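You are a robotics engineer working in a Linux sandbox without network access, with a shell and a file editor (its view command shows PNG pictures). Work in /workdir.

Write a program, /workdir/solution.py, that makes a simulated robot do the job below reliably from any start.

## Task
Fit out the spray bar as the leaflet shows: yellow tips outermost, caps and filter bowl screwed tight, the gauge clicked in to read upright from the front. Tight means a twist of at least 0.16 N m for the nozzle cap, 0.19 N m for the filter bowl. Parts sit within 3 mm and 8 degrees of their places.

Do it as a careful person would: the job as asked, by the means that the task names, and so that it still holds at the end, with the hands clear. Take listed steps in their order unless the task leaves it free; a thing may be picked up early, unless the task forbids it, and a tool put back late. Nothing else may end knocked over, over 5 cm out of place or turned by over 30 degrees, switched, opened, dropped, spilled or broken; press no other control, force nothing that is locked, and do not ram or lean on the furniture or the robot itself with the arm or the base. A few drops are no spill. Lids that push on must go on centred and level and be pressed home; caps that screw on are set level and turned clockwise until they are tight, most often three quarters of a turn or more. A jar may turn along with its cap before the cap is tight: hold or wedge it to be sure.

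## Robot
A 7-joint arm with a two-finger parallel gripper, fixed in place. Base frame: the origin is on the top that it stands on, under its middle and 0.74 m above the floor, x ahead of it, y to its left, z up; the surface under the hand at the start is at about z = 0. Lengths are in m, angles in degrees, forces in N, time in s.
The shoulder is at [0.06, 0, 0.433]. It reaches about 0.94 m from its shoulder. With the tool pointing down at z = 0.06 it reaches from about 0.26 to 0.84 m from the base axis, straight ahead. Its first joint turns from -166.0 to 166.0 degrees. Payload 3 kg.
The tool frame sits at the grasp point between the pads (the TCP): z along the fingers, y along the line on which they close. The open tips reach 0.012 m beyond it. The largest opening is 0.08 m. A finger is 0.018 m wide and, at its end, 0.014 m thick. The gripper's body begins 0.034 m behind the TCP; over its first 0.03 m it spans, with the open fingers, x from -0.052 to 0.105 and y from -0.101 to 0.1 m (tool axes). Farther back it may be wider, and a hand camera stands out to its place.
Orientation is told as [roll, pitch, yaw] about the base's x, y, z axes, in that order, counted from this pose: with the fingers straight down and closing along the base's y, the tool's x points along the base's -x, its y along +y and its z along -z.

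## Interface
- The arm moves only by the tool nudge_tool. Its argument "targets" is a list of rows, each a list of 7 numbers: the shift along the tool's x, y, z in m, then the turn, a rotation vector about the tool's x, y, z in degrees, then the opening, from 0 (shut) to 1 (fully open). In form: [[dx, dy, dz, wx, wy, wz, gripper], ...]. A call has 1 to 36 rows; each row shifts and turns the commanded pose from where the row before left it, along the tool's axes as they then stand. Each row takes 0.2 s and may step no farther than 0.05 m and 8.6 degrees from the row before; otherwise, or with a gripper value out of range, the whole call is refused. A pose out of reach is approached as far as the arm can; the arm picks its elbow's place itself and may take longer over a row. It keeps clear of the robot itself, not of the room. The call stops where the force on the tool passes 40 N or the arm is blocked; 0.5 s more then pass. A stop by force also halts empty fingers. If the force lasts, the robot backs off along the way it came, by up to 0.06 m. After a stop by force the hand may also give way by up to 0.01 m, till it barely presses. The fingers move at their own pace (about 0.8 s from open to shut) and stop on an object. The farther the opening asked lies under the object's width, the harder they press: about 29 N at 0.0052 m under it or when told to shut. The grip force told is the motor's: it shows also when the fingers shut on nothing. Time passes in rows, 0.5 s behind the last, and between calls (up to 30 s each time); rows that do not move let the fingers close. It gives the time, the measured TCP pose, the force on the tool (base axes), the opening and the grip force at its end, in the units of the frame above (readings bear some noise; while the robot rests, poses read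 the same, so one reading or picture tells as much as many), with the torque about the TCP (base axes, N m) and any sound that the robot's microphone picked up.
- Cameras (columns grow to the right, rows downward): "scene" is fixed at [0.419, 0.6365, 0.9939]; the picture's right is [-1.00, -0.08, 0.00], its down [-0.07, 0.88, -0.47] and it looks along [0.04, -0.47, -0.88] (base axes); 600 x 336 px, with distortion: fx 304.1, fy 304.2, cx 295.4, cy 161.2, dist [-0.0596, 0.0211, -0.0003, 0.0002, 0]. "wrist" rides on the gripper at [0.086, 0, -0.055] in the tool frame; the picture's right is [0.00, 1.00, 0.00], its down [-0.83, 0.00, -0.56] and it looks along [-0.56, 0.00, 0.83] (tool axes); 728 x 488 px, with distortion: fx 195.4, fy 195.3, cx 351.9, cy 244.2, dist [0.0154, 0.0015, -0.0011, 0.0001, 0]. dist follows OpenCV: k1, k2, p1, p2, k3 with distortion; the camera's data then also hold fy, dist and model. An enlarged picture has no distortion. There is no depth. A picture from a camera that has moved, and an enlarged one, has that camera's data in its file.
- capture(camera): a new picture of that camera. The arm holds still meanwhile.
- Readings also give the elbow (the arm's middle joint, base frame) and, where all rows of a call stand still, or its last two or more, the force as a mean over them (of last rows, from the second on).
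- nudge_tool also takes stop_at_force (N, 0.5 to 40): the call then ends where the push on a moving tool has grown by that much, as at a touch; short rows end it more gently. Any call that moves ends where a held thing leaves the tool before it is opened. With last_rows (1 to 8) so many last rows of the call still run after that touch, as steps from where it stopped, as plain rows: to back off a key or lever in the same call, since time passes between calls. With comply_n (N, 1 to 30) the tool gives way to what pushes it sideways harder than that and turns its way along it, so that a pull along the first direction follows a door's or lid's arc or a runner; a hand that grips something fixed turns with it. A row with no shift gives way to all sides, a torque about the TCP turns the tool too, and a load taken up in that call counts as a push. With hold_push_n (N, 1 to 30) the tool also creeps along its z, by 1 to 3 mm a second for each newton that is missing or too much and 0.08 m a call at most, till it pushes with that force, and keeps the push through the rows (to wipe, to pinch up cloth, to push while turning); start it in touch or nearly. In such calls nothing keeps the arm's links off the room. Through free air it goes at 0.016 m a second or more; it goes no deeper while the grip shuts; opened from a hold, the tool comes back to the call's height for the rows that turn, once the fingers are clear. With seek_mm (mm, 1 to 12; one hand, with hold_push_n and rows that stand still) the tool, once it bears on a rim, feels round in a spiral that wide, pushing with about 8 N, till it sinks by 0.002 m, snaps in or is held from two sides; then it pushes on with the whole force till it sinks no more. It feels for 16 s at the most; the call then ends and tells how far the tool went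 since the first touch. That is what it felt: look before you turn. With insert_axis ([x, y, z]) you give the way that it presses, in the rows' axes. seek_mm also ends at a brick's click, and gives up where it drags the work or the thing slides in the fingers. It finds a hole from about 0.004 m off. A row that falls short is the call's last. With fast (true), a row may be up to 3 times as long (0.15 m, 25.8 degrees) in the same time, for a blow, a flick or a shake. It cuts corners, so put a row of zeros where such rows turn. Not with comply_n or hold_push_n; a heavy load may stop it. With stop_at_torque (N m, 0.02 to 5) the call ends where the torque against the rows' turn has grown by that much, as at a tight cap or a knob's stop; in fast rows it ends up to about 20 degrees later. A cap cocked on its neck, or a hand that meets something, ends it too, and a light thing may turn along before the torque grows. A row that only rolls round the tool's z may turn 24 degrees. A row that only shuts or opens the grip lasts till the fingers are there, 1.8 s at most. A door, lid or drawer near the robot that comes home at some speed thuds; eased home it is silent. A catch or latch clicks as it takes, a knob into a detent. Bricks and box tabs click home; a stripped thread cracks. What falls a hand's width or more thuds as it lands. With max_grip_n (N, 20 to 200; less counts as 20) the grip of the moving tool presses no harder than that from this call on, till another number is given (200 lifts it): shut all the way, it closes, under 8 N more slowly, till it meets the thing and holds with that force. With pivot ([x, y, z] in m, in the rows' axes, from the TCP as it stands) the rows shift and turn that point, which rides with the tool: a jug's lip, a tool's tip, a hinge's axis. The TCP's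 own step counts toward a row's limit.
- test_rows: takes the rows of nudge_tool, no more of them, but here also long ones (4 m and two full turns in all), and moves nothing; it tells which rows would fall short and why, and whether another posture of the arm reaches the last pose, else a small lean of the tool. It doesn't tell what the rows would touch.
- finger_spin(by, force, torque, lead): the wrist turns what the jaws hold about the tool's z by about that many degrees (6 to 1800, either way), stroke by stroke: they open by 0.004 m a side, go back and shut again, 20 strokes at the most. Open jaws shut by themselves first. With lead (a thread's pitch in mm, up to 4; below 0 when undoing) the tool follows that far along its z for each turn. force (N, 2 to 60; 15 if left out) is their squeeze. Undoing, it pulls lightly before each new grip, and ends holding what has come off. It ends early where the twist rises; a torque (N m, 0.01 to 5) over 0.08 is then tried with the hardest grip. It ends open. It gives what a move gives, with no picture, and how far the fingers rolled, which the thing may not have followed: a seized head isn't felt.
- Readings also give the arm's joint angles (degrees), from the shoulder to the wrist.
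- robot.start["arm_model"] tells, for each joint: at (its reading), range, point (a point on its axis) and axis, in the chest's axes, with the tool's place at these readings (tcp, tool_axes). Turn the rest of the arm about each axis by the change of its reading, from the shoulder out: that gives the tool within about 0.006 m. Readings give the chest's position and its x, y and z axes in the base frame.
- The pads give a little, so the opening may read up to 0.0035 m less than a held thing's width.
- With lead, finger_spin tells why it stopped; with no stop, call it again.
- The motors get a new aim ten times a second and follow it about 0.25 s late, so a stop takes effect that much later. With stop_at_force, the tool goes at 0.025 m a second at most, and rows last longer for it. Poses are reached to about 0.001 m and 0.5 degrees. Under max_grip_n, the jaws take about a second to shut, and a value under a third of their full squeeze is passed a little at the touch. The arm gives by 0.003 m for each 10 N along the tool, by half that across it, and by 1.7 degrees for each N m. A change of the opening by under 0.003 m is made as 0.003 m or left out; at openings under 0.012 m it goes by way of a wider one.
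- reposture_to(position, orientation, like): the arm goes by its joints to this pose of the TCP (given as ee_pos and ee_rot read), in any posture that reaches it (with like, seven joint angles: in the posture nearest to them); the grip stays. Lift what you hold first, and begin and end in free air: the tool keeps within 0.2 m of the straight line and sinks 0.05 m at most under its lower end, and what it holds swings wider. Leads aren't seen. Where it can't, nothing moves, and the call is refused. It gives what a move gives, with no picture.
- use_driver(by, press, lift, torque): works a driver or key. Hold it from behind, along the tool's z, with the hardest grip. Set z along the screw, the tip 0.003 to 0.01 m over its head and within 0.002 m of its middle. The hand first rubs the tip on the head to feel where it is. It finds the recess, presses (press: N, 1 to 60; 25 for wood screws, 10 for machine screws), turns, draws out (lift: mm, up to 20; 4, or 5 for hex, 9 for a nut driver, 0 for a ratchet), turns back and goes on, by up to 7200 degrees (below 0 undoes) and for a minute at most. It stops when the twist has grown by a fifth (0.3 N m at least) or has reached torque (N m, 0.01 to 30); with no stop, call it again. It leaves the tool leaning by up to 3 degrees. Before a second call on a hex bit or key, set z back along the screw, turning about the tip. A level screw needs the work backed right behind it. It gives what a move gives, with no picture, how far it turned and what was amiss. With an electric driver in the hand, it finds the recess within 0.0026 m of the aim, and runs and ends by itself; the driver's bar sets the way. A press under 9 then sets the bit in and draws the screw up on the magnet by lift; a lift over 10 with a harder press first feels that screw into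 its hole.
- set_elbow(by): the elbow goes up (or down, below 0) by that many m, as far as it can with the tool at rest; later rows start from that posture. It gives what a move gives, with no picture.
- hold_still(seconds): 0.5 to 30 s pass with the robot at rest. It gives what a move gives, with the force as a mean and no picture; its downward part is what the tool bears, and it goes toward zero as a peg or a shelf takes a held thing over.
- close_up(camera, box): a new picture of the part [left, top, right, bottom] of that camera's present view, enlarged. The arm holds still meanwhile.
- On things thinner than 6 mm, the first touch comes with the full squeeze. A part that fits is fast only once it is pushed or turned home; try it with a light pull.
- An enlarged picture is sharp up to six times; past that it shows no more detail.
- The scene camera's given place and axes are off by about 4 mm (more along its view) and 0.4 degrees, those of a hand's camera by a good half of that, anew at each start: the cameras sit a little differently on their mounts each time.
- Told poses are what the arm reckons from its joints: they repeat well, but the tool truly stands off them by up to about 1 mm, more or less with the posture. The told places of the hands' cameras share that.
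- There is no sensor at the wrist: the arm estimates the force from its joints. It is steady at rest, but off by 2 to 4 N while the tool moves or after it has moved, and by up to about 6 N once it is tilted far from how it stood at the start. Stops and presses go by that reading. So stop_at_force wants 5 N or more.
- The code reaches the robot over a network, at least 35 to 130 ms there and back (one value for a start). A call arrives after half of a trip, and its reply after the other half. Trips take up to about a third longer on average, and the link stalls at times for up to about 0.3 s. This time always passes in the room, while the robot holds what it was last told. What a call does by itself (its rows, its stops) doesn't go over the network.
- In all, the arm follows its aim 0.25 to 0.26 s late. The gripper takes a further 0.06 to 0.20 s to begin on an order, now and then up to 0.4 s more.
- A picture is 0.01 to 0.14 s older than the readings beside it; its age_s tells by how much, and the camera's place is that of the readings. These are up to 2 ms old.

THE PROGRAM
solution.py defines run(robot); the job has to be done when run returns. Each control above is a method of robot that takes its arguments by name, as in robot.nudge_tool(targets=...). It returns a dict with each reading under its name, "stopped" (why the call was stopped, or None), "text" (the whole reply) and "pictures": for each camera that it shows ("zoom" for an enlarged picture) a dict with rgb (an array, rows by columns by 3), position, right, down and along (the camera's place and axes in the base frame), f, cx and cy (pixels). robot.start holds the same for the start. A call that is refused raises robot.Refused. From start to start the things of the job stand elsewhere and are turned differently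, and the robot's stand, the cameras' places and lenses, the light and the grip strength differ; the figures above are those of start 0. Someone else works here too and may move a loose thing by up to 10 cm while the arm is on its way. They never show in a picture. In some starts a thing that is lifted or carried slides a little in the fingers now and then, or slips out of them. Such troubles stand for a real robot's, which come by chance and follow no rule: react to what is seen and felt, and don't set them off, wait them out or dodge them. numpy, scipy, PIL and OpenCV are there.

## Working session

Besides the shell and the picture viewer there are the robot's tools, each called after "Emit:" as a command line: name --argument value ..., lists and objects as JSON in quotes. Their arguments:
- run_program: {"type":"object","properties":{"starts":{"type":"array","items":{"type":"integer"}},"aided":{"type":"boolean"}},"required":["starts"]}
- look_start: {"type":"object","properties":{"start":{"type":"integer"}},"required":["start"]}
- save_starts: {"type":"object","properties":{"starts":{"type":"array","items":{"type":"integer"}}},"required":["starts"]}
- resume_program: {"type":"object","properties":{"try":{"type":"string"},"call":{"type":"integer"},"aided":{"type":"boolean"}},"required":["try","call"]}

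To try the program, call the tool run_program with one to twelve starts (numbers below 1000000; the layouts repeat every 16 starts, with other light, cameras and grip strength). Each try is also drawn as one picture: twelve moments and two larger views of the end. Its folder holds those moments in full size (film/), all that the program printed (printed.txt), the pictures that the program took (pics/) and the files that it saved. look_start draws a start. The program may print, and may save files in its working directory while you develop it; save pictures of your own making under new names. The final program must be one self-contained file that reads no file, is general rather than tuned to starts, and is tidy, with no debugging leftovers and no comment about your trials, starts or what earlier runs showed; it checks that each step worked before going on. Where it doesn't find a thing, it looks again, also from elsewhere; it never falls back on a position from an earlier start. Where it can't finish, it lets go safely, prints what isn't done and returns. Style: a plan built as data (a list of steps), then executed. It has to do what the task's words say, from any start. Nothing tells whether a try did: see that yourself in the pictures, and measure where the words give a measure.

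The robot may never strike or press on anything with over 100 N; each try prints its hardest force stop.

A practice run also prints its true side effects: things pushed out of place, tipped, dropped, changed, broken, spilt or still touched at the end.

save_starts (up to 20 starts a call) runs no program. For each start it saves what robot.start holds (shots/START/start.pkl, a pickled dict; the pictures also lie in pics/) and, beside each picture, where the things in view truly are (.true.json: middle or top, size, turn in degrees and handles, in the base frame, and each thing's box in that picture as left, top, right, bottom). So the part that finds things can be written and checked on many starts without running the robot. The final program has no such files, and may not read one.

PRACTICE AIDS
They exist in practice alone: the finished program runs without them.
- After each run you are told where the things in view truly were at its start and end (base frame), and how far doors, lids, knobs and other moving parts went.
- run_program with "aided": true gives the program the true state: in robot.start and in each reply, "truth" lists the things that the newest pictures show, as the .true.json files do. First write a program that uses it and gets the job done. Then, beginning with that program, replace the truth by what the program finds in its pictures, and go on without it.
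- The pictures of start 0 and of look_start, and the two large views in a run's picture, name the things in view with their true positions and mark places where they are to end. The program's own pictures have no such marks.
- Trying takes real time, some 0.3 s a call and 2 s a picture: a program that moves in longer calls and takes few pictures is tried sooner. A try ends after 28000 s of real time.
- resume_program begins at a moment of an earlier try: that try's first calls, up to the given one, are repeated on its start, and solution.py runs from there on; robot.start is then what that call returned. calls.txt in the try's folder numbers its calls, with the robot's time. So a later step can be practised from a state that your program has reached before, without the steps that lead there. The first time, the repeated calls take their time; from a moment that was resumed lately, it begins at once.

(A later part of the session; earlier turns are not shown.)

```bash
                if kind is GAUGE:
                    fitting &= np.abs((turns[:, 0] - way.heading + 180) % 360 - 180) < 6
                direct = onward[fitting].min(initial=np.inf) + (lean / 30) ** 2
                by_bench = 5 + (max(lean - 22 - kind.slack, -50 - kind.slack - lean, 0) / 6) + (lean / 60) ** 2
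                tried = sum(np.linalg.norm(frame.origin - way.goal.origin) < 0.015
                            and angle_between(frame.axes[:, 0], way.goal.axes[:, 0]) < 15 for frame in self.failed)
                best = min(best, (way.cost + min(direct, by_bench) + 3 * tried, thing, way), key=lambda option: option[0])
            if best[0] < 1.5:
                break
        if best[1] is None:
            raise Trouble(f'the hand has no way to the {kind.name}')
        return best[1:]

    def take(self, thing, way):
        arm, kind = self.arm, thing.kind
        self.failed.append(way.goal)
        arm.set_opening(opening_for(kind))
        self.travel(way.goal.shifted(way.hover), way.posture)
        self.bench.notice(arm.look(), arm.look)
        goal = self.aim_at(thing, way, 0.008)
        if self.planner.clearances(*(np.array([value]) for value in (goal.origin, goal.axes, way.lift, way.hover)),
                                   arm.opening, self.bench.obstacles(thing.pose))[0] < 0.001:
            self.failed.pop()
            raise Trouble(f'the way to the {kind.name} is not free')
        try:
            arm.reach(goal.shifted(way.hover))
            if arm.move(goal.shifted(way.lift), 0.01, stop_at_force=10) or arm.move(goal, 0.004, stop_at_force=10):
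                raise Trouble(f'the hand met something on its way to the {kind.name}')
            goal = self.aim_at(thing, way, 0.003)
            if np.linalg.norm(goal.origin - arm.tool.origin) > 0.0012:
                arm.move(goal, 0.004, stop_at_force=10)
            held = thing.pose.inner(arm.tool)
            arm.set_opening(kind.squeeze)
            if not -0.0035 < arm.gap - kind.width < 0.0025:
                raise Trouble(f'the fingers missed the {kind.name}')
        except Trouble:
            arm.set_opening(opening_for(kind))
            self.withdraw(way)
            raise
        self.bench.loose.remove(thing)
        self.load = Load(kind, Pose(held.foot * (1, 0, 1), unit(held.axis * (1, 0, 1))))
        self.failed.pop()
        self.withdraw(way)
        self.check_grip()
        self.measure_load()

    def aim_at(self, thing, way, span):
        """Looks at a part again and gives the frame to grip it in."""
        if thing not in self.bench.loose:
            raise Trouble(f'the {thing.kind.name} is no longer where it was')
        pose, quality, _ = self.measure(thing.kind.shape, thing.pose, span)
        if quality < 0.5:
            self.bench.loose.remove(thing)
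            raise Trouble(f'the {thing.kind.name} is no longer where it was')
        thing.pose, axes = pose, way.goal.axes
        if abs(pose.axis[2]) < 0.97:
            axes = turn(UP * ((bearing(pose.axis) - way.heading + 90) % 180 - 90)) @ axes
        return grasp_frame(thing.kind, pose, axes)

    def withdraw(self, way):
        """Goes back up a way from wherever on it the hand is."""
        start = self.arm.aim
        above = start.origin[2] - way.goal.origin[2]
        if above < way.lift[2]:
            self.arm.reach(start.shifted(UP * (way.lift[2] - above)), 0.008)
        share = (way.hover[2] - max(above, way.lift[2])) / (way.hover[2] - way.lift[2])
        self.arm.reach(self.arm.aim.shifted((way.hover - way.lift) * share), 0.02)

    # ---- putting it down on the bench

    def set_down(self):
        """Stands the part on a free spot, or lays it there if the hand cannot lean that far."""
        arm, load, kind = self.arm, self.load, self.load.kind
        lean = upright_lean(load.held)
        leans = [lean - np.sign(lean) * tilt for tilt in (0, kind.slack / 2, kind.slack, 90, 80, 100, 110)]
        for lean in [lean for lean in leans if -62 < lean < 40]:
            for spot in self.planner.free_spots(kind, arm.tool.origin):
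                goals = [self.resting_frame(tool_axes(heading, lean), spot) for heading in HEADINGS]
                ways = self.planner.ways(goals, 0.006, 0.072, opening_for(kind), self.bench.obstacles(), load.points)
                if ways and ways[0].cost < 4:
                    return self.lower(ways[0], spot)
        raise Trouble(f'there is no room to put the {kind.name} down')

    def resting_frame(self, axes, spot):
        """The tool's frame with which the part in it just touches the bench at a spot."""
        shape, pose = self.load.kind.shape, self.load.held.outer(Frame(np.zeros(3), axes))
        sink = pose.foot[2] + (shape.z * pose.axis[2] - shape.r * np.hypot(*pose.axis[:2])).min()
        lowest_pad = (axes @ PAD_MIDDLE)[2] - pad_reach(axes[2])
        return Frame(spot - np.r_[pose.at(shape.height / 2)[:2], min(sink, lowest_pad - 0.001)], axes)

    def lower(self, way, spot):
        arm = self.arm
        self.travel(way.goal.shifted(way.hover), way.posture)
        self.measure_load()
        goal = self.resting_frame(way.goal.axes, spot)
        if not arm.move(goal.shifted(way.lift), 0.01, stop_at_force=10):
            arm.move(goal.shifted(UP * -0.001), 0.002, stop_at_force=6)
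        self.let_go()
        self.withdraw(way)
        self.bench.notice(arm.look(), arm.look)

    def let_go(self):
        self.arm.set_opening(opening_for(self.load.kind))
        self.load = None

    # ---- putting it on the bar

    def way_to_socket(self, socket):
        """The way to the socket for the part as it is held, or None."""
        load, kind = self.load, self.load.kind
        if kind.torque and abs(upright_lean(load.held)) > 3:
            return None
        seat = self.bench.socket(socket, kind.seat)
        goals = [self.seating_frame(heading, seat) for heading in (HEADINGS[:1] if kind is GAUGE else HEADINGS)]
        ways = self.planner.placings(kind, socket, goals, load.points)
        return ways[0] if ways else None

    def seating_frame(self, heading, seat):
        """The tool's frame with which the part in it has the pose of the seat."""
        load = self.load
        axes = upright_axes(load.held, heading)
        if load.kind is GAUGE:
            axes = turn(UP * (bearing(self.bench.bar.axes[:, 0]) + NEEDLE_AT_REST - bearing(axes @ load.needle))) @ axes
        return Frame(seat.foot - axes @ load.held.foot, axes)

    def find_seat(self, kind, socket):
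        """Where the part's foot belongs, by a look at what it goes onto."""
        below = [thing for thing in self.bench.fitted if thing.socket == socket]
        shape, height = (below[-1].kind.fitted, below[-1].kind.seat) if below else SOCKETS[socket][3]
        expected = self.bench.socket(socket, height)
        pose, quality, _ = self.measure(shape, expected, 0.003)
        if quality < 0.5 or np.linalg.norm(pose.foot - expected.foot) > 0.004:
            pose = expected
        return Pose(pose.foot + UP * (kind.seat - height), UP)

    def put(self, socket, way):
        arm, load, kind = self.arm, self.load, self.load.kind
        self.travel(way.goal.shifted(way.hover), way.posture)
        for _ in range(4):
            self.measure_load()
            seat = self.find_seat(kind, socket)
            goal = self.seating_frame(way.heading, seat)
            if angle_between(goal.axes[:, 2], way.goal.axes[:, 2]) > (3 if kind.torque else 6):
                raise Trouble(f'the {kind.name} has turned in the fingers')
            arm.reach(goal.shifted(way.lift), 0.008)
            if self.seat(goal, seat):
                break
            self.check_grip()
            arm.reach(Frame(np.r_[arm.aim.origin[:2], goal.origin[2] + way.hover[2]], arm.aim.axes), 0.008)
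        else:
            raise Trouble(f'the {kind.name} does not go into place')
        if kind.torque:
            self.screw()
        self.let_go()
        self.withdraw(way)
        pose, quality, view = self.measure(kind.fitted, seat, 0.003)
        if quality < 0.5 or np.linalg.norm(pose.foot - seat.foot) > 0.005:
            raise Trouble(f'the {kind.name} is not in its place')
        self.bench.fitted.append(Thing(kind, self.bench.socket(socket, kind.seat), socket))

    def seat(self, goal, seat):
        """Pushes the part down into its place. Tells whether it got there."""
        arm, kind = self.arm, self.load.kind
        beyond = kind.lowest - 0.0005 if kind.lowest < 0 else 0.003
        arm.move(goal.shifted(UP * -beyond), 0.003, stop_at_force=kind.push)
        return arm.tool.origin[2] - goal.origin[2] < (0.012 if kind.torque else 0.004)

    def screw(self):
        self.arm.call('finger_spin', by=1440, force=15, torque=self.load.kind.torque, lead=3)

    # ---- one step of the plan

    def fit(self, kind, socket):
        troubles = []
        while len(troubles) < 8:
            try:
                if not self.load:
                    self.search(kind)
                    self.take(*self.choose(kind, socket))
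                way = self.way_to_socket(socket)
                if way:
                    return self.put(socket, way)
                self.set_down()
                troubles.append(Trouble(f'the {kind.name} could not be gripped the right way'))
            except Trouble as trouble:
                troubles.append(trouble)
                self.recover(trouble)
        raise troubles[-1]

    def recover(self, trouble):
        if not self.load:
            self.look_at(self.arm.tool.origin, 0.22)


def run(robot):
    fitter, done = Fitter(robot), 0
    try:
        fitter.survey()
        for kind, socket in PLAN:
            fitter.fit(kind, socket)
            done += 1
    except Trouble as trouble:
        print(f'Stopped because {trouble}. Not done:', ', '.join(f'{kind.name} on {socket}' for kind, socket in PLAN[done:]))
E
python - <<'E'
s=open('/workdir/src/d_arm.py').read()
s=s.replace('''    def look(self, point=None, width=None):
        picture = self.picture(point, width)
        tool = self.told_camera(picture) @ self.told_mount.inverse()
        blockers = [Box(tool @ box.frame, box.low, box.high) for box in finger_boxes(self.gap) + HAND_BODY[:1]]
        view = View(picture, tool @ self.mount, blockers)
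        view.tool = tool
        return view
''','''    def blockers(self, tool):
        return [Box(tool @ box.frame, box.low, box.high) for box in finger_boxes(self.gap) + HAND_BODY[:1]]

    def look(self, point=None, width=None):
        picture = self.picture(point, width)
        tool = self.told_camera(picture) @ self.told_mount.inverse()
        view = View(picture, tool @ self.mount, self.blockers(tool))
        view.tool = tool
        return view

    def calibrate(self, pictures, views):
        """Finds the camera's true place from pictures of the open fingers, and corrects the views taken so far."""
        mount, quality = fit_mount(pictures, self.told_mount)
        if quality < 0.5:
            raise Trouble('the fingers were not seen clearly')
        self.mount = mount
        for view in views:
            view.camera = view.tool @ mount
''')
open('/workdir/src/d_arm.py','w').write(s)
s=open('/workdir/src/a_geometry.py').read()
s=s.replace("from scipy.spatial.transform","from scipy.sparse.csgraph import dijkstra\nfrom scipy.spatial.transform").replace("dataclass, replace","dataclass")
open('/workdir/src/a_geometry.py','w').write(s)
E
cat > dev_wrap.py <<'E'


# ======== dev only
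_R = lambda x, n=1: np.round(np.asarray(x, float), n).tolist()
def _fmt(x):
    if isinstance(x, Pose): return f"P{_R(x.foot * 1e3)}" + ('' if x.axis[2] > .99999 else f"ax{_R(x.axis, 3)}")
    if isinstance(x, Way): return f"Way(at {_R(x.goal.origin * 1e3)} h{x.heading % 360:.0f} l{np.degrees(np.arctan2(-x.goal.axes[2, 0], -x.goal.axes[2, 2])):.0f} hov{_R(x.hover * 1e3, 0)} c{x.cost:.2f} q{_R(x.posture, 0)})"
    if isinstance(x, Frame): return f"F{_R(x.origin * 1e3)} h{(bearing(x.axes[:, 1]) - 90) % 360:.1f}"
    if isinstance(x, Thing): return x.kind.name + _fmt(x.pose)
    if isinstance(x, Kind): return x.name
    if isinstance(x, Shape): return 'S' + x.channel
    if isinstance(x, (tuple, list)): return '(' + ' '.join(map(_fmt, x)) + ')'
    if isinstance(x, np.ndarray): return str(_R(x, 3))
    if isinstance(x, (float, np.floating)): return f'{x:.3g}'
    if isinstance(x, View): return 'view'
    if callable(x): return 'fn'
    return str(x)
_T = {}
def _wrap(cls, name, enter=False, after=None):
    f = getattr(cls, name)
    def g(self, *a, **k):
        if enter: _T['tap'].note('>', name, _fmt(a))
        t = _time.process_time()
        try: r = f(self, *a, **k)
        except Trouble as e:
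            if not getattr(e, 'said', 0): _T['tap'].note('!! TROUBLE in', name, e); e.said = 1
            raise
        if after: _T['tap'].note(name, after(self, r, *a))
        elif not enter: _T['tap'].note(name, _fmt(a), '->', _fmt(r), f'{_time.process_time() - t:.1f}s' if _time.process_time() - t > 1 else '')
        return r
    setattr(cls, name, g)
_look = Arm.look
def _look2(self, point=None, width=None):
    import sys
    keep = self.picture; got = []
    self.picture = lambda *a: got.append(keep(*a)) or got[0]
    try: v = _look(self, point, width)
    finally: del self.picture
    pic = dict(got[0]); pic['jpg'] = cv2.imencode('.jpg', pic.pop('rgb'), [cv2.IMWRITE_JPEG_QUALITY, 97, cv2.IMWRITE_JPEG_SAMPLING_FACTOR, cv2.IMWRITE_JPEG_SAMPLING_FACTOR_444])[1]
    _pickle.dump(dict(name=sys._getframe(1).f_code.co_name, pic=pic, camera=v.camera.__dict__, tool=v.tool.__dict__, gap=self.gap, point=point, call=_T['tap'].n), _T['views']); _T['views'].flush()
    return v
Arm.look = _look2
_fit = Shape.fit
def _fit2(self, pose, views, *a, **k):
    r = _fit(self, pose, views, *a, **k)
    _pickle.dump(dict(fit=_T['tap'].n, shape=(self.channel, np.c_[self.r * 1e3, self.z * 1e3, np.r_[0, self.coloured]], self.contrast), start=pose.__dict__, pose=r[0].__dict__, q=r[1]), _T['views'])
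    return r
Shape.fit = _fit2
for _n in ('fit', 'take', 'put', 'set_down', 'lower', 'look_at', 'screw', 'recover'): _wrap(Fitter, _n, True)
for _n in ('choose', 'measure', 'way_to_socket', 'seat', 'sight_sockets'): _wrap(Fitter, _n)
_wrap(Fitter, 'measure_load', after=lambda s, r: _fmt(s.load.held) + f' lean {upright_lean(s.load.held):.1f}' + (f' needle {bearing(s.arm.tool.axes @ s.load.needle) - bearing(s.bench.bar.axes[:, 0]):.1f}' if s.load.needle is not None else ''))
_wrap(Bench, 'identify', after=lambda s, r, k, *a: k.name + _fmt(r))
_wrap(Bench, 'notice', after=lambda s, r, *a: ' '.join(str(sum(t.kind is k for t in s.loose)) for k in KINDS))
_wrap(Bench, 'align_bar', after=lambda s, r, S: _fmt(s.bar) + str([(n, _R(s.bar.inner(p) * 1e3 - (SOCKETS[n][0] * 1e3, 0, SOCKETS[n][3][1] * 1e3))) for n, p in S]))
def _dump(s, r):
    b = s.bench
    _pickle.dump(dict(start={k: v for k, v in _T['tap'].start.items() if k != 'truth'}, tint=b.tint, bar=b.bar.__dict__, boxes=[(x.frame.__dict__, x.low, x.high) for x in (b.top, b.tray, *b.leaflet)],
                      loose=[(t.kind.name, t.pose.__dict__) for t in b.loose], stands=[(c.pose.__dict__, c.radius, c.height) for c in b.stands]), open('bench.pkl', 'wb'))
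    return _fmt(b.loose) + ' mount ' + str(_R(s.arm.mount.origin * 1e3, 2))
_wrap(Fitter, 'survey', after=_dump)
_run = run
def run(robot):
    _T['tap'] = Tap(robot); _T['views'] = open('views.pkl', 'wb')
    try: _run(_T['tap'])
    finally: _T['views'].close()
E
cat > build.sh <<'E'
#!/bin/sh
# build.sh            -> dev build (logs);  build.sh extra.py -> dev build with an extra file;  build.sh final -> clean build
cd /workdir
if [ "$1" = final ]; then cat src/*.py > solution.py; else cat src/*.py dev_common.py dev_wrap.py "$@" > solution.py; fi
python -m py_compile solution.py
E
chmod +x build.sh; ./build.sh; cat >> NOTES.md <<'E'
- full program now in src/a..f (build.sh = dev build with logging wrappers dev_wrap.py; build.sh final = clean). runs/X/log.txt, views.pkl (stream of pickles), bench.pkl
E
```

```text
(no output)
```

Emit:
run_program --starts '[0]' --aided true

```text
start 0: the program ran to its end; ended at 553 s after 531 calls; force stops 0; side effects: none; picture: runs/012_start0/film.png
truly, at the start (base frame, m): nozzle strainer middle [0.378, 0.166, 0.022], turned 48.0 degrees; nozzle seal middle [0.687, 0.286, 0.017], turned -135.0 degrees; nozzle strainer middle [0.605, 0.024, 0.022], turned 160.0 degrees; nozzle seal middle [0.655, 0.254, 0.017], turned -135.0 degrees; blue spray tip middle [0.196, -0.266, 0.011], turned 174.0 degrees; nozzle strainer middle [0.388, 0.233, 0.022], turned 172.0 degrees; nozzle seal middle [0.623, 0.222, 0.017], turned -135.0 degrees; blue spray tip middle [0.175, -0.215, 0.011], turned -165.0 degrees; nozzle strainer middle [0.829, 0.14, 0.022], turned 47.0 degrees; nozzle seal middle [0.591, 0.19, 0.017], turned -135.0 degrees; yellow spray tip middle [0.056, -0.241, 0.011], turned -132.0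 degrees; filter element middle [0.548, 0.387, 0.028], turned -129.0 degrees; nozzle cap middle [0.24, -0.226, 0.014], turned -151.0 degrees; nozzle cap middle [0.14, -0.313, 0.014], turned -141.0 degrees; nozzle cap middle [0.372, -0.352, 0.014], turned -138.0 degrees; nozzle cap middle [0.294, -0.308, 0.014], turned 63.0 degrees
truly, at the end (base frame, m): nozzle strainer middle [0.378, 0.166, 0.022], turned 48.0 degrees; yellow spray tip middle [0.257, -0.051, 0.009], turned -11.0 degrees; nozzle strainer middle [0.469, 0.044, 0.072], turned 171.0 degrees; blue spray tip middle [0.196, -0.266, 0.011], turned 174.0 degrees; nozzle strainer middle [0.388, 0.233, 0.022], turned 172.0 degrees; blue spray tip middle [0.175, -0.215, 0.011], turned -165.0 degrees; nozzle strainer middle [0.829, 0.14, 0.022], turned 47.0 degrees; yellow spray tip middle [0.469, 0.044, 0.097], turned -2.0 degrees; filter element middle [0.548, 0.387, 0.028], turned -129.0 degrees; nozzle cap middle [0.24, -0.226, 0.014], turned -151.0 degrees; nozzle cap middle [0.14, -0.313, 0.014], turned -141.0 degrees; nozzle cap middle [0.372, -0.352, 0.014], turned -138.0 degrees; nozzle cap middle [0.294, -0.308, 0.014], turned 63.0 degrees; filter bowl middle [0.343, 0.115, 0.023], turned 96.0 degrees; pressure gauge middle [0.223, -0.046, 0.031], turned -135.0 degrees; leaflet middle [0.597, -0.207, 0.133], turned -135.0 degrees
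Stopped because the yellow tip is not in its place. Not done: yellow tip on port 1, cap on port 1, strainer on port 2, strainer on port 3, strainer on port 4, seal on port 2, seal on port 3, seal on port 4, blue tip on port 2, blue tip on port 3, yellow tip on port 4, cap on port 2, cap on port 3, cap on port 4, filter element on neck, filter bowl on neck, gauge on coupler
```

```bash
cd /workdir && wc -l src/*.py dev_*.py && cat build.sh lg.sh
```

```text
  177 src/a_geometry.py
  281 src/b_vision.py
  292 src/c_bench.py
  169 src/d_arm.py
  201 src/e_plan.py
  373 src/f_work.py
   23 dev_common.py
   65 dev_wrap.py
 1581 total
#!/bin/sh
# build.sh            -> dev build (logs);  build.sh extra.py -> dev build with an extra file;  build.sh final -> clean build
cd /workdir
if [ "$1" = final ]; then cat src/*.py > solution.py; else cat src/*.py dev_common.py dev_wrap.py "$@" > solution.py; fi
python -m py_compile solution.py
#!/bin/sh
# compact view of a log: lg.sh rundir
grep -v -E '^[0-9]+ (close_up|capture)' "$1/log.txt" | sed -e "s/{'position.*} ->/->/" -e "s/'targets': //" -e "s/nudge_tool/n/" -e 's/reposture_to/R/' -e 's/, / /g' -e 's/ rows sum//' -e "s/'//g"
```

```bash
cd /workdir && cat src/a_geometry.py src/b_vision.py
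```

```text
"""Fits out the pretreat spray bar: finds the parts with the wrist camera and puts them on in the leaflet's order."""
from dataclasses import dataclass

import cv2
import numpy as np
from scipy import ndimage
from scipy.sparse.csgraph import dijkstra
from scipy.spatial.transform import Rotation

MM = 1e-3
UP = np.array([0., 0., 1.])
TOOL_DOWN = np.diag([-1., 1., -1.])


class Trouble(Exception):
    """Something did not go as it should."""


# ---------------------------------------------------------------- geometry

def unit(vector):
    return vector / np.maximum(np.linalg.norm(vector, axis=-1, keepdims=True), 1e-12)


def turn(rotation_vector):
    """The matrix of a rotation vector given in degrees."""
    return Rotation.from_rotvec(rotation_vector, degrees=True).as_matrix()


def angle_between(a, b):
    return np.degrees(np.arccos(np.clip(unit(a) @ unit(b), -1, 1)))


def bearing(vector):
    return np.degrees(np.arctan2(vector[..., 1], vector[..., 0]))


def level(heading):
    """The level unit vector of a heading."""
    return np.array([np.cos(np.radians(heading)), np.sin(np.radians(heading)), 0.])


def tool_axes(heading, lean=0.):
    """Tool axes with the camera facing the heading and the fingers leaning that way from straight down."""
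    return turn(UP * heading) @ turn([0, -lean, 0]) @ TOOL_DOWN


def lattice(*ranges):
    """All combinations of the ranges, one to a row."""
    return np.stack(np.meshgrid(*ranges, indexing='ij'), -1).reshape(-1, len(ranges))


@dataclass
class Frame:
    """An origin and three axes (columns)."""
    origin: np.ndarray
    axes: np.ndarray

    @staticmethod
    def on_bench(x, y, heading):
        return Frame(np.array([x, y, 0.]), turn(UP * heading))

    def outer(self, points):
        return np.asarray(points) @ self.axes.T + self.origin

    def inner(self, points):
        return (np.asarray(points) - self.origin) @ self.axes

    def __matmul__(self, other):
        return Frame(self.outer(other.origin), self.axes @ other.axes)

    def inverse(self):
        return Frame(-self.origin @ self.axes, self.axes.T)

    def shifted(self, by):
        return Frame(self.origin + by, self.axes)


BASE = Frame(np.zeros(3), np.eye(3))


@dataclass
class Pose:
    """Where a round part is: the middle of its foot, and its axis from the foot to the head."""
    foot: np.ndarray
    axis: np.ndarray

    def at(self, height):
        return self.foot + self.axis * height

    def outer(self, frame):
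        return Pose(frame.outer(self.foot), frame.axes @ self.axis)

    def inner(self, frame):
        return Pose(frame.inner(self.foot), self.axis @ frame.axes)


class Box:
    def __init__(self, frame, low, high):
        self.frame, self.low, self.high = frame, np.minimum(low, high), np.maximum(low, high)

    def distance(self, points):
        beyond = np.abs(self.frame.inner(points) - (self.low + self.high) / 2) - (self.high - self.low) / 2
        return np.linalg.norm(np.maximum(beyond, 0), axis=-1) + np.minimum(beyond.max(-1), 0)

    def hides(self, eye, points, margin=0.):
        """Which of the points lie behind the box, seen from the eye."""
        start = self.frame.inner(eye)
        way = self.frame.inner(points) - start + 1e-12
        a, b = (self.low - margin - start) / way, (self.high + margin - start) / way
        near, far = np.minimum(a, b).max(-1), np.maximum(a, b).min(-1)
        return (near < far) & (near < 1) & (far > 0)

    def grown(self, by):
        return Box(self.frame, self.low - by, self.high + by)

    def skin(self, pitch):
        """Points all over the surface."""
        points = lattice(*(np.linspace(a, b, int(np.ceil((b - a) / pitch)) + 1) for a, b in zip(self.low, self.high)))
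        return self.frame.outer(points[(np.isclose(points, self.low) | np.isclose(points, self.high)).any(1)])


class Cylinder:
    def __init__(self, pose, radius, height):
        self.pose, self.radius, self.height = pose, radius, height

    def distance(self, points):
        offset = points - self.pose.at(self.height / 2)
        along = offset @ self.pose.axis
        out = np.sqrt(np.maximum((offset * offset).sum(-1) - along ** 2, 0)) - self.radius
        over = np.abs(along) - self.height / 2
        return np.hypot(np.maximum(out, 0), np.maximum(over, 0)) + np.minimum(np.maximum(out, over), 0)

    def skin(self, pitch):
        """Points all over the mantle."""
        across = unit(np.cross(self.pose.axis, [0.48, 0.64, 0.6]))
        angle, height = lattice(np.linspace(0, 2 * np.pi, 16, endpoint=False),
                                np.linspace(0, self.height, int(self.height / pitch) + 2)).T[..., None]
        return self.pose.at(height) + self.radius * (across * np.cos(angle) + np.cross(self.pose.axis, across) * np.sin(angle))


def clearance(points, obstacles):
    """The distance from each point to the nearest obstacle."""
    nearest = np.ones(points.shape[:-1])
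    for obstacle in obstacles:
        nearest = np.minimum(nearest, obstacle.distance(points))
    return nearest


# ---------------------------------------------------------------- the robot's own shape

PAD_MIDDLE = np.array([0., 0., 0.0034])
STAND = Box(BASE, (-0.22, -0.133, 0.062), (0.147, 0.23, 0.102))
ROBOT_BODY = [
    STAND,
    Box(BASE, (-0.10, -0.10, 0.10), (0.07, 0.10, 0.25)),
    Cylinder(Pose(np.array([0.06, 0., 0.10]), UP), 0.074, 0.40),
    Cylinder(Pose(np.array([-0.17, 0.17, 0.10]), UP), 0.05, 1.2),
]
HAND_BODY = [
    Box(BASE, (-0.021, -0.101, -0.055), (0.021, 0.101, -0.034)),
    Box(BASE, (-0.027, -0.103, -0.075), (0.027, 0.103, -0.055)),
    Box(BASE, (-0.032, -0.104, -0.135), (0.032, 0.104, -0.075)),
    Box(BASE, (-0.052, -0.016, -0.086), (-0.025, 0.016, -0.045)),
    Box(BASE, (0.03, -0.006, -0.098), (0.08, 0.006, -0.066)),
    Box(Frame(np.array([0.086, 0., -0.055]), turn([0, -34, 0])), (-0.015, -0.015, -0.028), (0.015, 0.015, 0.)),
]


def finger_boxes(gap):
    """The two fingers in the tool frame: pad, shank and root."""
    return [Box(BASE, (-half, side * (gap / 2 + inside), top), (half, side * (gap / 2 + outside), bottom))
            for side in (-1, 1)
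            for half, inside, outside, top, bottom in ((0.009, 0., 0.0145, -0.006, 0.012),
                                                       (0.010, 0.009, 0.022, -0.018, -0.006),
                                                       (0.011, 0.013, 0.027, -0.034, -0.018))]


# ---------------------------------------------------------------- pictures

# Mixes of log red, green and blue that make a colour stand out against the bench.
CHANNELS = {
    'red': (1., -1., 0.),
    'yellow': (0.7, 0.3, -1.),
    'blue': (-0.7, -0.3, 1.),
    'green': (-0.8, 1., -0.2),
    'dark': (-1 / 3, -1 / 3, -1 / 3),
    'light': (1 / 3, 1 / 3, 1 / 3),
    'pale': (1.2, -1.8, 1.2),
}


class View:
    """A picture, the frame of its camera (right, down, along) and the boxes of the hand that are in its way."""

    def __init__(self, picture, camera, blockers=()):
        self.camera, self.blockers = camera, list(blockers)
        self.focal = np.array([picture['f'], picture.get('fy', picture['f'])])
        self.centre = np.array([picture['cx'], picture['cy']])
        self.dist = np.array(picture.get('dist', np.zeros(5)), float)
        self.size = np.array(picture['rgb'].shape[1::-1])
        self.log = np.log(cv2.GaussianBlur(picture['rgb'].astype(np.float32), (0, 0), 0.7) + 8)

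    def project(self, points):
        local = self.camera.inner(points)
        depth = np.maximum(local[..., 2], 1e-3)
        x, y = np.clip(local[..., 0] / depth, -5, 5), np.clip(local[..., 1] / depth, -5, 5)
        k1, k2, p1, p2, k3 = self.dist
        r2 = x * x + y * y
        gain = 1 + r2 * (k1 + r2 * (k2 + r2 * k3))
        bent = [x * gain + 2 * p1 * x * y + p2 * (r2 + 2 * x * x), y * gain + 2 * p2 * x * y + p1 * (r2 + 2 * y * y)]
        return np.stack(bent, -1) * self.focal + self.centre

    def shows(self, points, margin=0.001):
        pixels = self.project(points)
        shown = ((pixels > 3) & (pixels < self.size - 4)).all(-1) & (self.camera.inner(points)[..., 2] > 0.01)
        for box in self.blockers:
            shown &= ~box.hides(self.camera.origin, points, margin)
        return shown

    def pixels_per_metre(self, point):
        return self.focal[0] / self.camera.inner(point)[2]

    def channel(self, name):
        return self.log @ np.float32(CHANNELS[name])

    def point_at(self, pixel, height):
        """The point of that height which a pixel shows."""
        lens = np.array([[self.focal[0], 0, self.centre[0]], [0, self.focal[1], self.centre[1]], [0, 0, 1]])
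        way = self.camera.axes @ np.r_[cv2.undistortPoints(np.array([[pixel]], float), lens, self.dist).ravel(), 1]
        return self.camera.origin + way * (height - self.camera.origin[2]) / min(way[2], -0.05)

    def cover(self, solids, above=-0.005):
        """The pixels that the solids cover, as far as they stand above a height."""
        mask = np.zeros(self.size[::-1], np.uint8)
        for solid in solids:
            points = solid.skin(0.02)
            points = points[(self.camera.inner(points)[:, 2] > 0.015) & (points[:, 2] > above)]
            if len(points) > 2:
                cv2.fillConvexPoly(mask, cv2.convexHull(np.round(self.project(points)).astype(np.int32)), 1)
        return mask > 0


def sample(image, pixels):
    return ndimage.map_coordinates(image, [pixels[..., 1], pixels[..., 0]], order=1, mode='nearest')


def find_edges(view, image, points, tangents, outward, reach):
    """For points of a contour: the steepest outward fall of the image nearby, as pixels, normals and strengths."""
    pixels = view.project(points)
    normals = unit(view.project(points + 1e-5 * tangents) - pixels)[:, ::-1] * (1, -1)
    normals *= np.sign(((view.project(points + 1e-5 * outward) - pixels) * normals).sum(1))[:, None]
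    steps = np.arange(-reach - 1.5, reach + 1.6, 0.5)
    profile = sample(image, pixels[:, None] + steps[:, None] * normals[:, None])
    fall = profile[:, :-4] + profile[:, 1:-3] - profile[:, 3:-1] - profile[:, 4:]
    steps = steps[2:-2]
    best = (fall * (1 - 0.3 * (steps / reach) ** 2))[:, 1:-1].argmax(1) + 1
    before, peak, after = (fall[np.arange(len(best)), best + k] for k in (-1, 0, 1))
    offset = steps[best] + 0.5 * np.clip(0.5 * (before - after) / np.minimum(before - 2 * peak + after, -1e-6), -1, 1)
    return pixels + offset[:, None] * normals, normals, peak / 2


def solve(residuals, count):
    """One Gauss-Newton step from zero."""
    now = residuals(np.zeros(count))
    slopes = np.stack([(residuals(step) - now) / 1e-3 for step in np.eye(count) * 1e-3], 1)
    return -np.linalg.lstsq(slopes, now, rcond=None)[0]


class Shape:
    """A solid of revolution. Its outline is a list of (radius, height, coloured) in mm, where coloured
    tells whether the stretch that ends there stands out in the channel."""

    def __init__(self, channel, outline, contrast=0.12):
        table = np.array(outline, float)
        self.channel, self.contrast = channel, contrast
        self.r, self.z, self.coloured = table[:, 0] * MM, table[:, 1] * MM, table[1:, 2] > 0
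        self.radius, self.height = self.r.max(), self.z.max()

    def looks_coloured(self, eye, points):
        """Whether the rays from the eye through the points first meet a coloured stretch (all in own axes)."""
        way = points - eye
        nearest, coloured = np.full(len(points), np.inf), np.zeros(len(points), bool)
        with np.errstate(all='ignore'):
            for r0, z0, r1, z1, flag in zip(self.r, self.z, self.r[1:], self.z[1:], self.coloured):
                if z0 == z1:
                    t = (z0 - eye[2]) / way[:, 2]
                    r = np.linalg.norm(eye[:2] + t[:, None] * way[:, :2], axis=1)
                    hits = [(t, (r - r0) * (r - r1) <= 0)]
                else:
                    slope = (r1 - r0) / (z1 - z0)
                    start, gain = r0 + slope * (eye[2] - z0), slope * way[:, 2]
                    a = (way[:, :2] ** 2).sum(1) - gain ** 2
                    b = way[:, :2] @ eye[:2] - start * gain
                    root = np.sqrt(b * b - a * (eye[:2] @ eye[:2] - start ** 2))
                    hits = [(t, (eye[2] + t * way[:, 2] - z0) * (eye[2] + t * way[:, 2] - z1) <= 0)
                            for t in ((-b - root) / a, (-b + root) / a)]
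                for t, valid in hits:
                    first = valid & (t > 0) & (t < nearest)
                    nearest[first], coloured[first] = t[first], flag
        return coloured

    def contour(self, pose, view):
        """The visible border of the coloured area: points, tangents and outward directions."""
        across = unit(np.cross(pose.axis, view.camera.origin - pose.foot + 1e-7))
        frame = Frame(pose.foot, np.stack([np.cross(across, pose.axis), across, pose.axis], 1))
        eye = frame.inner(view.camera.origin)
        pitch = (self.radius + self.height) / 50
        points, tangents = [], []
        for r, z in zip(self.r, self.z):
            angles = np.linspace(0, 2 * np.pi, int(2 * np.pi * r / pitch), endpoint=False)
            points.append(np.stack([r * np.cos(angles), r * np.sin(angles), z + 0 * angles], 1))
            tangents.append(np.stack([-np.sin(angles), np.cos(angles), 0 * angles], 1))
        for r0, z0, r1, z1 in zip(self.r, self.z, self.r[1:], self.z[1:]):
            cosine = 2 if z0 == z1 else (r0 + (r1 - r0) / (z1 - z0) * (eye[2] - z0)) / max(eye[0], 1e-9)
            if abs(cosine) < 1:
                shares = np.arange(0.5, abs(z1 - z0) / pitch)[:, None] * pitch / abs(z1 - z0)
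                for side in (-1, 1):
                    radial = np.array([cosine, side * np.sqrt(1 - cosine ** 2), 0])
                    a, b = radial * r0 + UP * z0, radial * r1 + UP * z1
                    points.append(a + (b - a) * shares)
                    tangents.append(unit(b - a) + 0 * shares)
        points, tangents = np.vstack(points), np.vstack(tangents)
        aside = unit(np.cross(tangents, points - eye))
        left, right = (self.looks_coloured(eye, points + side * 3e-5 * aside) for side in (-1, 1))
        keep = (left != right) & view.shows(frame.outer(points))
        outward = np.where(left[:, None], aside, -aside)
        return frame.outer(points[keep]), tangents[keep] @ frame.axes.T, outward[keep] @ frame.axes.T

    def search(self, pose, view, span, plane=np.eye(3)[:2]):
        """The best of a grid of shifts of the pose in a plane, and how well its contour lies on edges."""
        points, _, outward = (array[::2] for array in self.contour(pose, view))
        if len(points) < 8:
            return pose, 0.
        image, score = view.channel(self.channel), 0.
        while span > 0.0003:
            pitch = span / 6
            shifts = lattice(*[np.arange(-6, 7) * pitch] * 2) @ plane
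            aside = outward * max(0.8 * pitch, 1.2 / view.pixels_per_metre(pose.foot))
            inside, outside = (sample(image, view.project(points + shifts[:, None] + side * aside)) for side in (-1, 1))
            scores = np.clip((inside - outside) / (3 * self.contrast), -1, 1).mean(1)
            score, shift = scores.max(), shifts[scores.argmax()]
            pose, points, span = Pose(pose.foot + shift, pose.axis), points + shift, span / 4
        return pose, score

    def fit(self, pose, views, shift_doubt, turn_doubt=(0, 0, 0), axes=np.eye(3), expected=None):
        """Fits the contour to the edges of the views. The doubts (m and degrees, in the given axes) tell how far
        it may stray from the expected pose. Gives the pose and the share of the contour that lies on edges."""
        expected = expected or pose
        doubts = np.r_[shift_doubt, np.radians(turn_doubt), 0.4] + 1e-9
        images = [view.channel(self.channel) for view in views]
        swell, quality = 0., 0.
        for reach in (9, 6, 4, 3, 2.5, 2.5):
            hub = pose.at(self.height / 2)
            strayed = np.r_[(hub - expected.at(self.height / 2)) @ axes, np.cross(expected.axis, pose.axis) @ axes, swell]
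            slopes, errors, on_edge = [np.eye(7)], [-strayed / doubts], []
            for view, image in zip(views, images):
                points, tangents, outward = self.contour(pose, view)
                if len(points) < 12:
                    continue
                edges, normals, strength = find_edges(view, image, points, tangents, outward, reach)
                pixels = view.project(points)
                error = ((edges - pixels) * normals).sum(1) - swell
                moves = [axis + 0 * points for axis in axes.T] + [np.cross(axis, points - hub) for axis in axes.T]
                slope = np.stack([((view.project(points + 1e-6 * move) - pixels) * normals).sum(1) / 1e-6
                                  for move in moves] + [np.ones(len(points))], 1)
                sharp = np.clip(strength / self.contrast - 0.5, 0, 1)
                weight = np.sqrt(sharp / (1 + (3 * error / reach) ** 2) * 50 / len(points))
                slopes.append(slope * doubts * weight[:, None])
                errors.append(error * weight)
                on_edge.append(np.mean((np.abs(error) < 1.8) & (strength > self.contrast)))
            if not on_edge:
                return pose, 0.
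            step = np.linalg.lstsq(np.vstack(slopes), np.concatenate(errors), rcond=None)[0] * doubts
            axis = turn(np.degrees(axes @ step[3:6])) @ pose.axis
            pose = Pose(hub + axes @ step[:3] - axis * self.height / 2, axis)
            swell, quality = swell + step[6], float(np.mean(on_edge))
        return pose, quality


def pad_edges():
    """Edges of the black pads of the open hand, in the tool frame: points, tangents and outward directions."""
    shares = np.linspace(0, 1, 14)[:, None]
    rows = []
    for side in (-1, 1):
        for a, b, outward in (((-9, 41, -5.35), (-9, 46, -5.35), (0, 0, -1)),
                              ((9, 42.5, 9.4), (9, 47.5, 9.4), (0, 0, 1)),
                              ((9, 49.3, -4), (9, 49.3, 7), (0, 1, 0))):
            a, b, outward = (np.array(vector) * (1, side, 1) for vector in (a, b, outward))
            rows.append(np.stack([(a + (b - a) * shares) * MM, unit(b - a) + 0 * shares, outward + 0 * shares]))
    return np.concatenate(rows, 1)


def fit_mount(pictures, told):
    """The camera's true frame in the tool frame, from pictures of the open fingers, and the share of edges found."""
    points, tangents, outward = pad_edges()
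    views = [View(picture, told) for picture in pictures]
    images = [view.channel('dark') for view in views]
    doubts = np.array([2 * MM] * 3 + [0.15] * 3)

    def place(change):
        for view in views:
            view.camera = Frame(told.origin + change[:3] * doubts[:3], turn(change[3:] * doubts[3:]) @ told.axes)

    def contrast(change):
        place(change)
        return sum(np.clip(sample(image, view.project(points - outward * 0.6 * MM))
                           - sample(image, view.project(points + outward * 0.6 * MM)), -0.5, 0.5).sum()
                   for view, image in zip(views, images))

    shifts = lattice(np.arange(-3.6, 3.7, 0.4), np.arange(-3.6, 3.7, 0.4), np.arange(-7, 7.1, 1)) @ told.axes.T
    change = max((np.r_[shift, 0, 0, 0] for shift in shifts), key=contrast)
    for reach in (6, 4, 3, 2.5, 2.5):
        place(change)
        found = [find_edges(view, image, points, tangents, outward, reach) for view, image in zip(views, images)]

        def errors(step):
            place(change + step)
            return np.concatenate([((view.project(points) - edges) * normals).sum(1)
                                   for view, (edges, normals, _) in zip(views, found)])

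        sharp = np.concatenate([strength for _, _, strength in found]) > 0.15
        weight = sharp * np.sqrt(1 / (1 + (4 * errors(0) / reach) ** 2) / len(views))
        change = change + solve(lambda step: np.r_[errors(step) * weight, change + step], 6)
    quality = np.mean(sharp & (np.abs(errors(0)) < 1))
    return views[0].camera, quality



def tint_of(view):
    """Red against green and green against blue, which shadows leave alone."""
    return view.log[..., :2] - view.log[..., 1:]


def bench_tint(views):
    """The tint of the bench's green top: the commonest one among the greenish pixels."""
    tints = np.vstack([tint_of(view)[::4, ::4].reshape(-1, 2) for view in views])
    greenness = tints[:, 1] - tints[:, 0]
    return np.median(tints[greenness > np.percentile(greenness, 90) - 0.1], 0)


def sort_pixels(view, bench):
    """Masks of the colours that matter, given the bench's tint."""
    tint, light = tint_of(view) - np.float32(bench), view.channel('light')
    masks = {'bench': np.linalg.norm(tint, axis=-1) < 0.14}
    for name, direction, strength in (('red', -9, 0.65), ('yellow', 63, 0.45), ('green', 147, 0.33), ('blue', -125, 0.45),
                                      ('neutral', -45, 0.13)):
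        along, across = tint @ level(direction)[:2], tint @ level(direction + 90)[:2]
        masks[name] = (along > strength) & (np.abs(across) < 0.5 * along + 0.05)
    small = [cv2.resize(np.float32(image), None, fx=0.125, fy=0.125, interpolation=cv2.INTER_AREA)
             for image in (masks['bench'] * light, masks['bench'])]
    lit, share = (cv2.GaussianBlur(image, (0, 0), 3) + 1e-3 * image.mean() + 1e-9 for image in small)
    light = light - cv2.resize(lit / share, light.shape[::-1])
    masks['black'] = (light < -0.45) & (np.linalg.norm(tint, axis=-1) < 0.45) & ((light < -0.9) | ~masks['bench'])
    masks['pale'] = masks['neutral'] & ~masks['red'] & (light > -0.1)
    masks['grey'] = masks['neutral'] & (light < 0)
    masks['other'] = ~masks['bench']
    return masks
```

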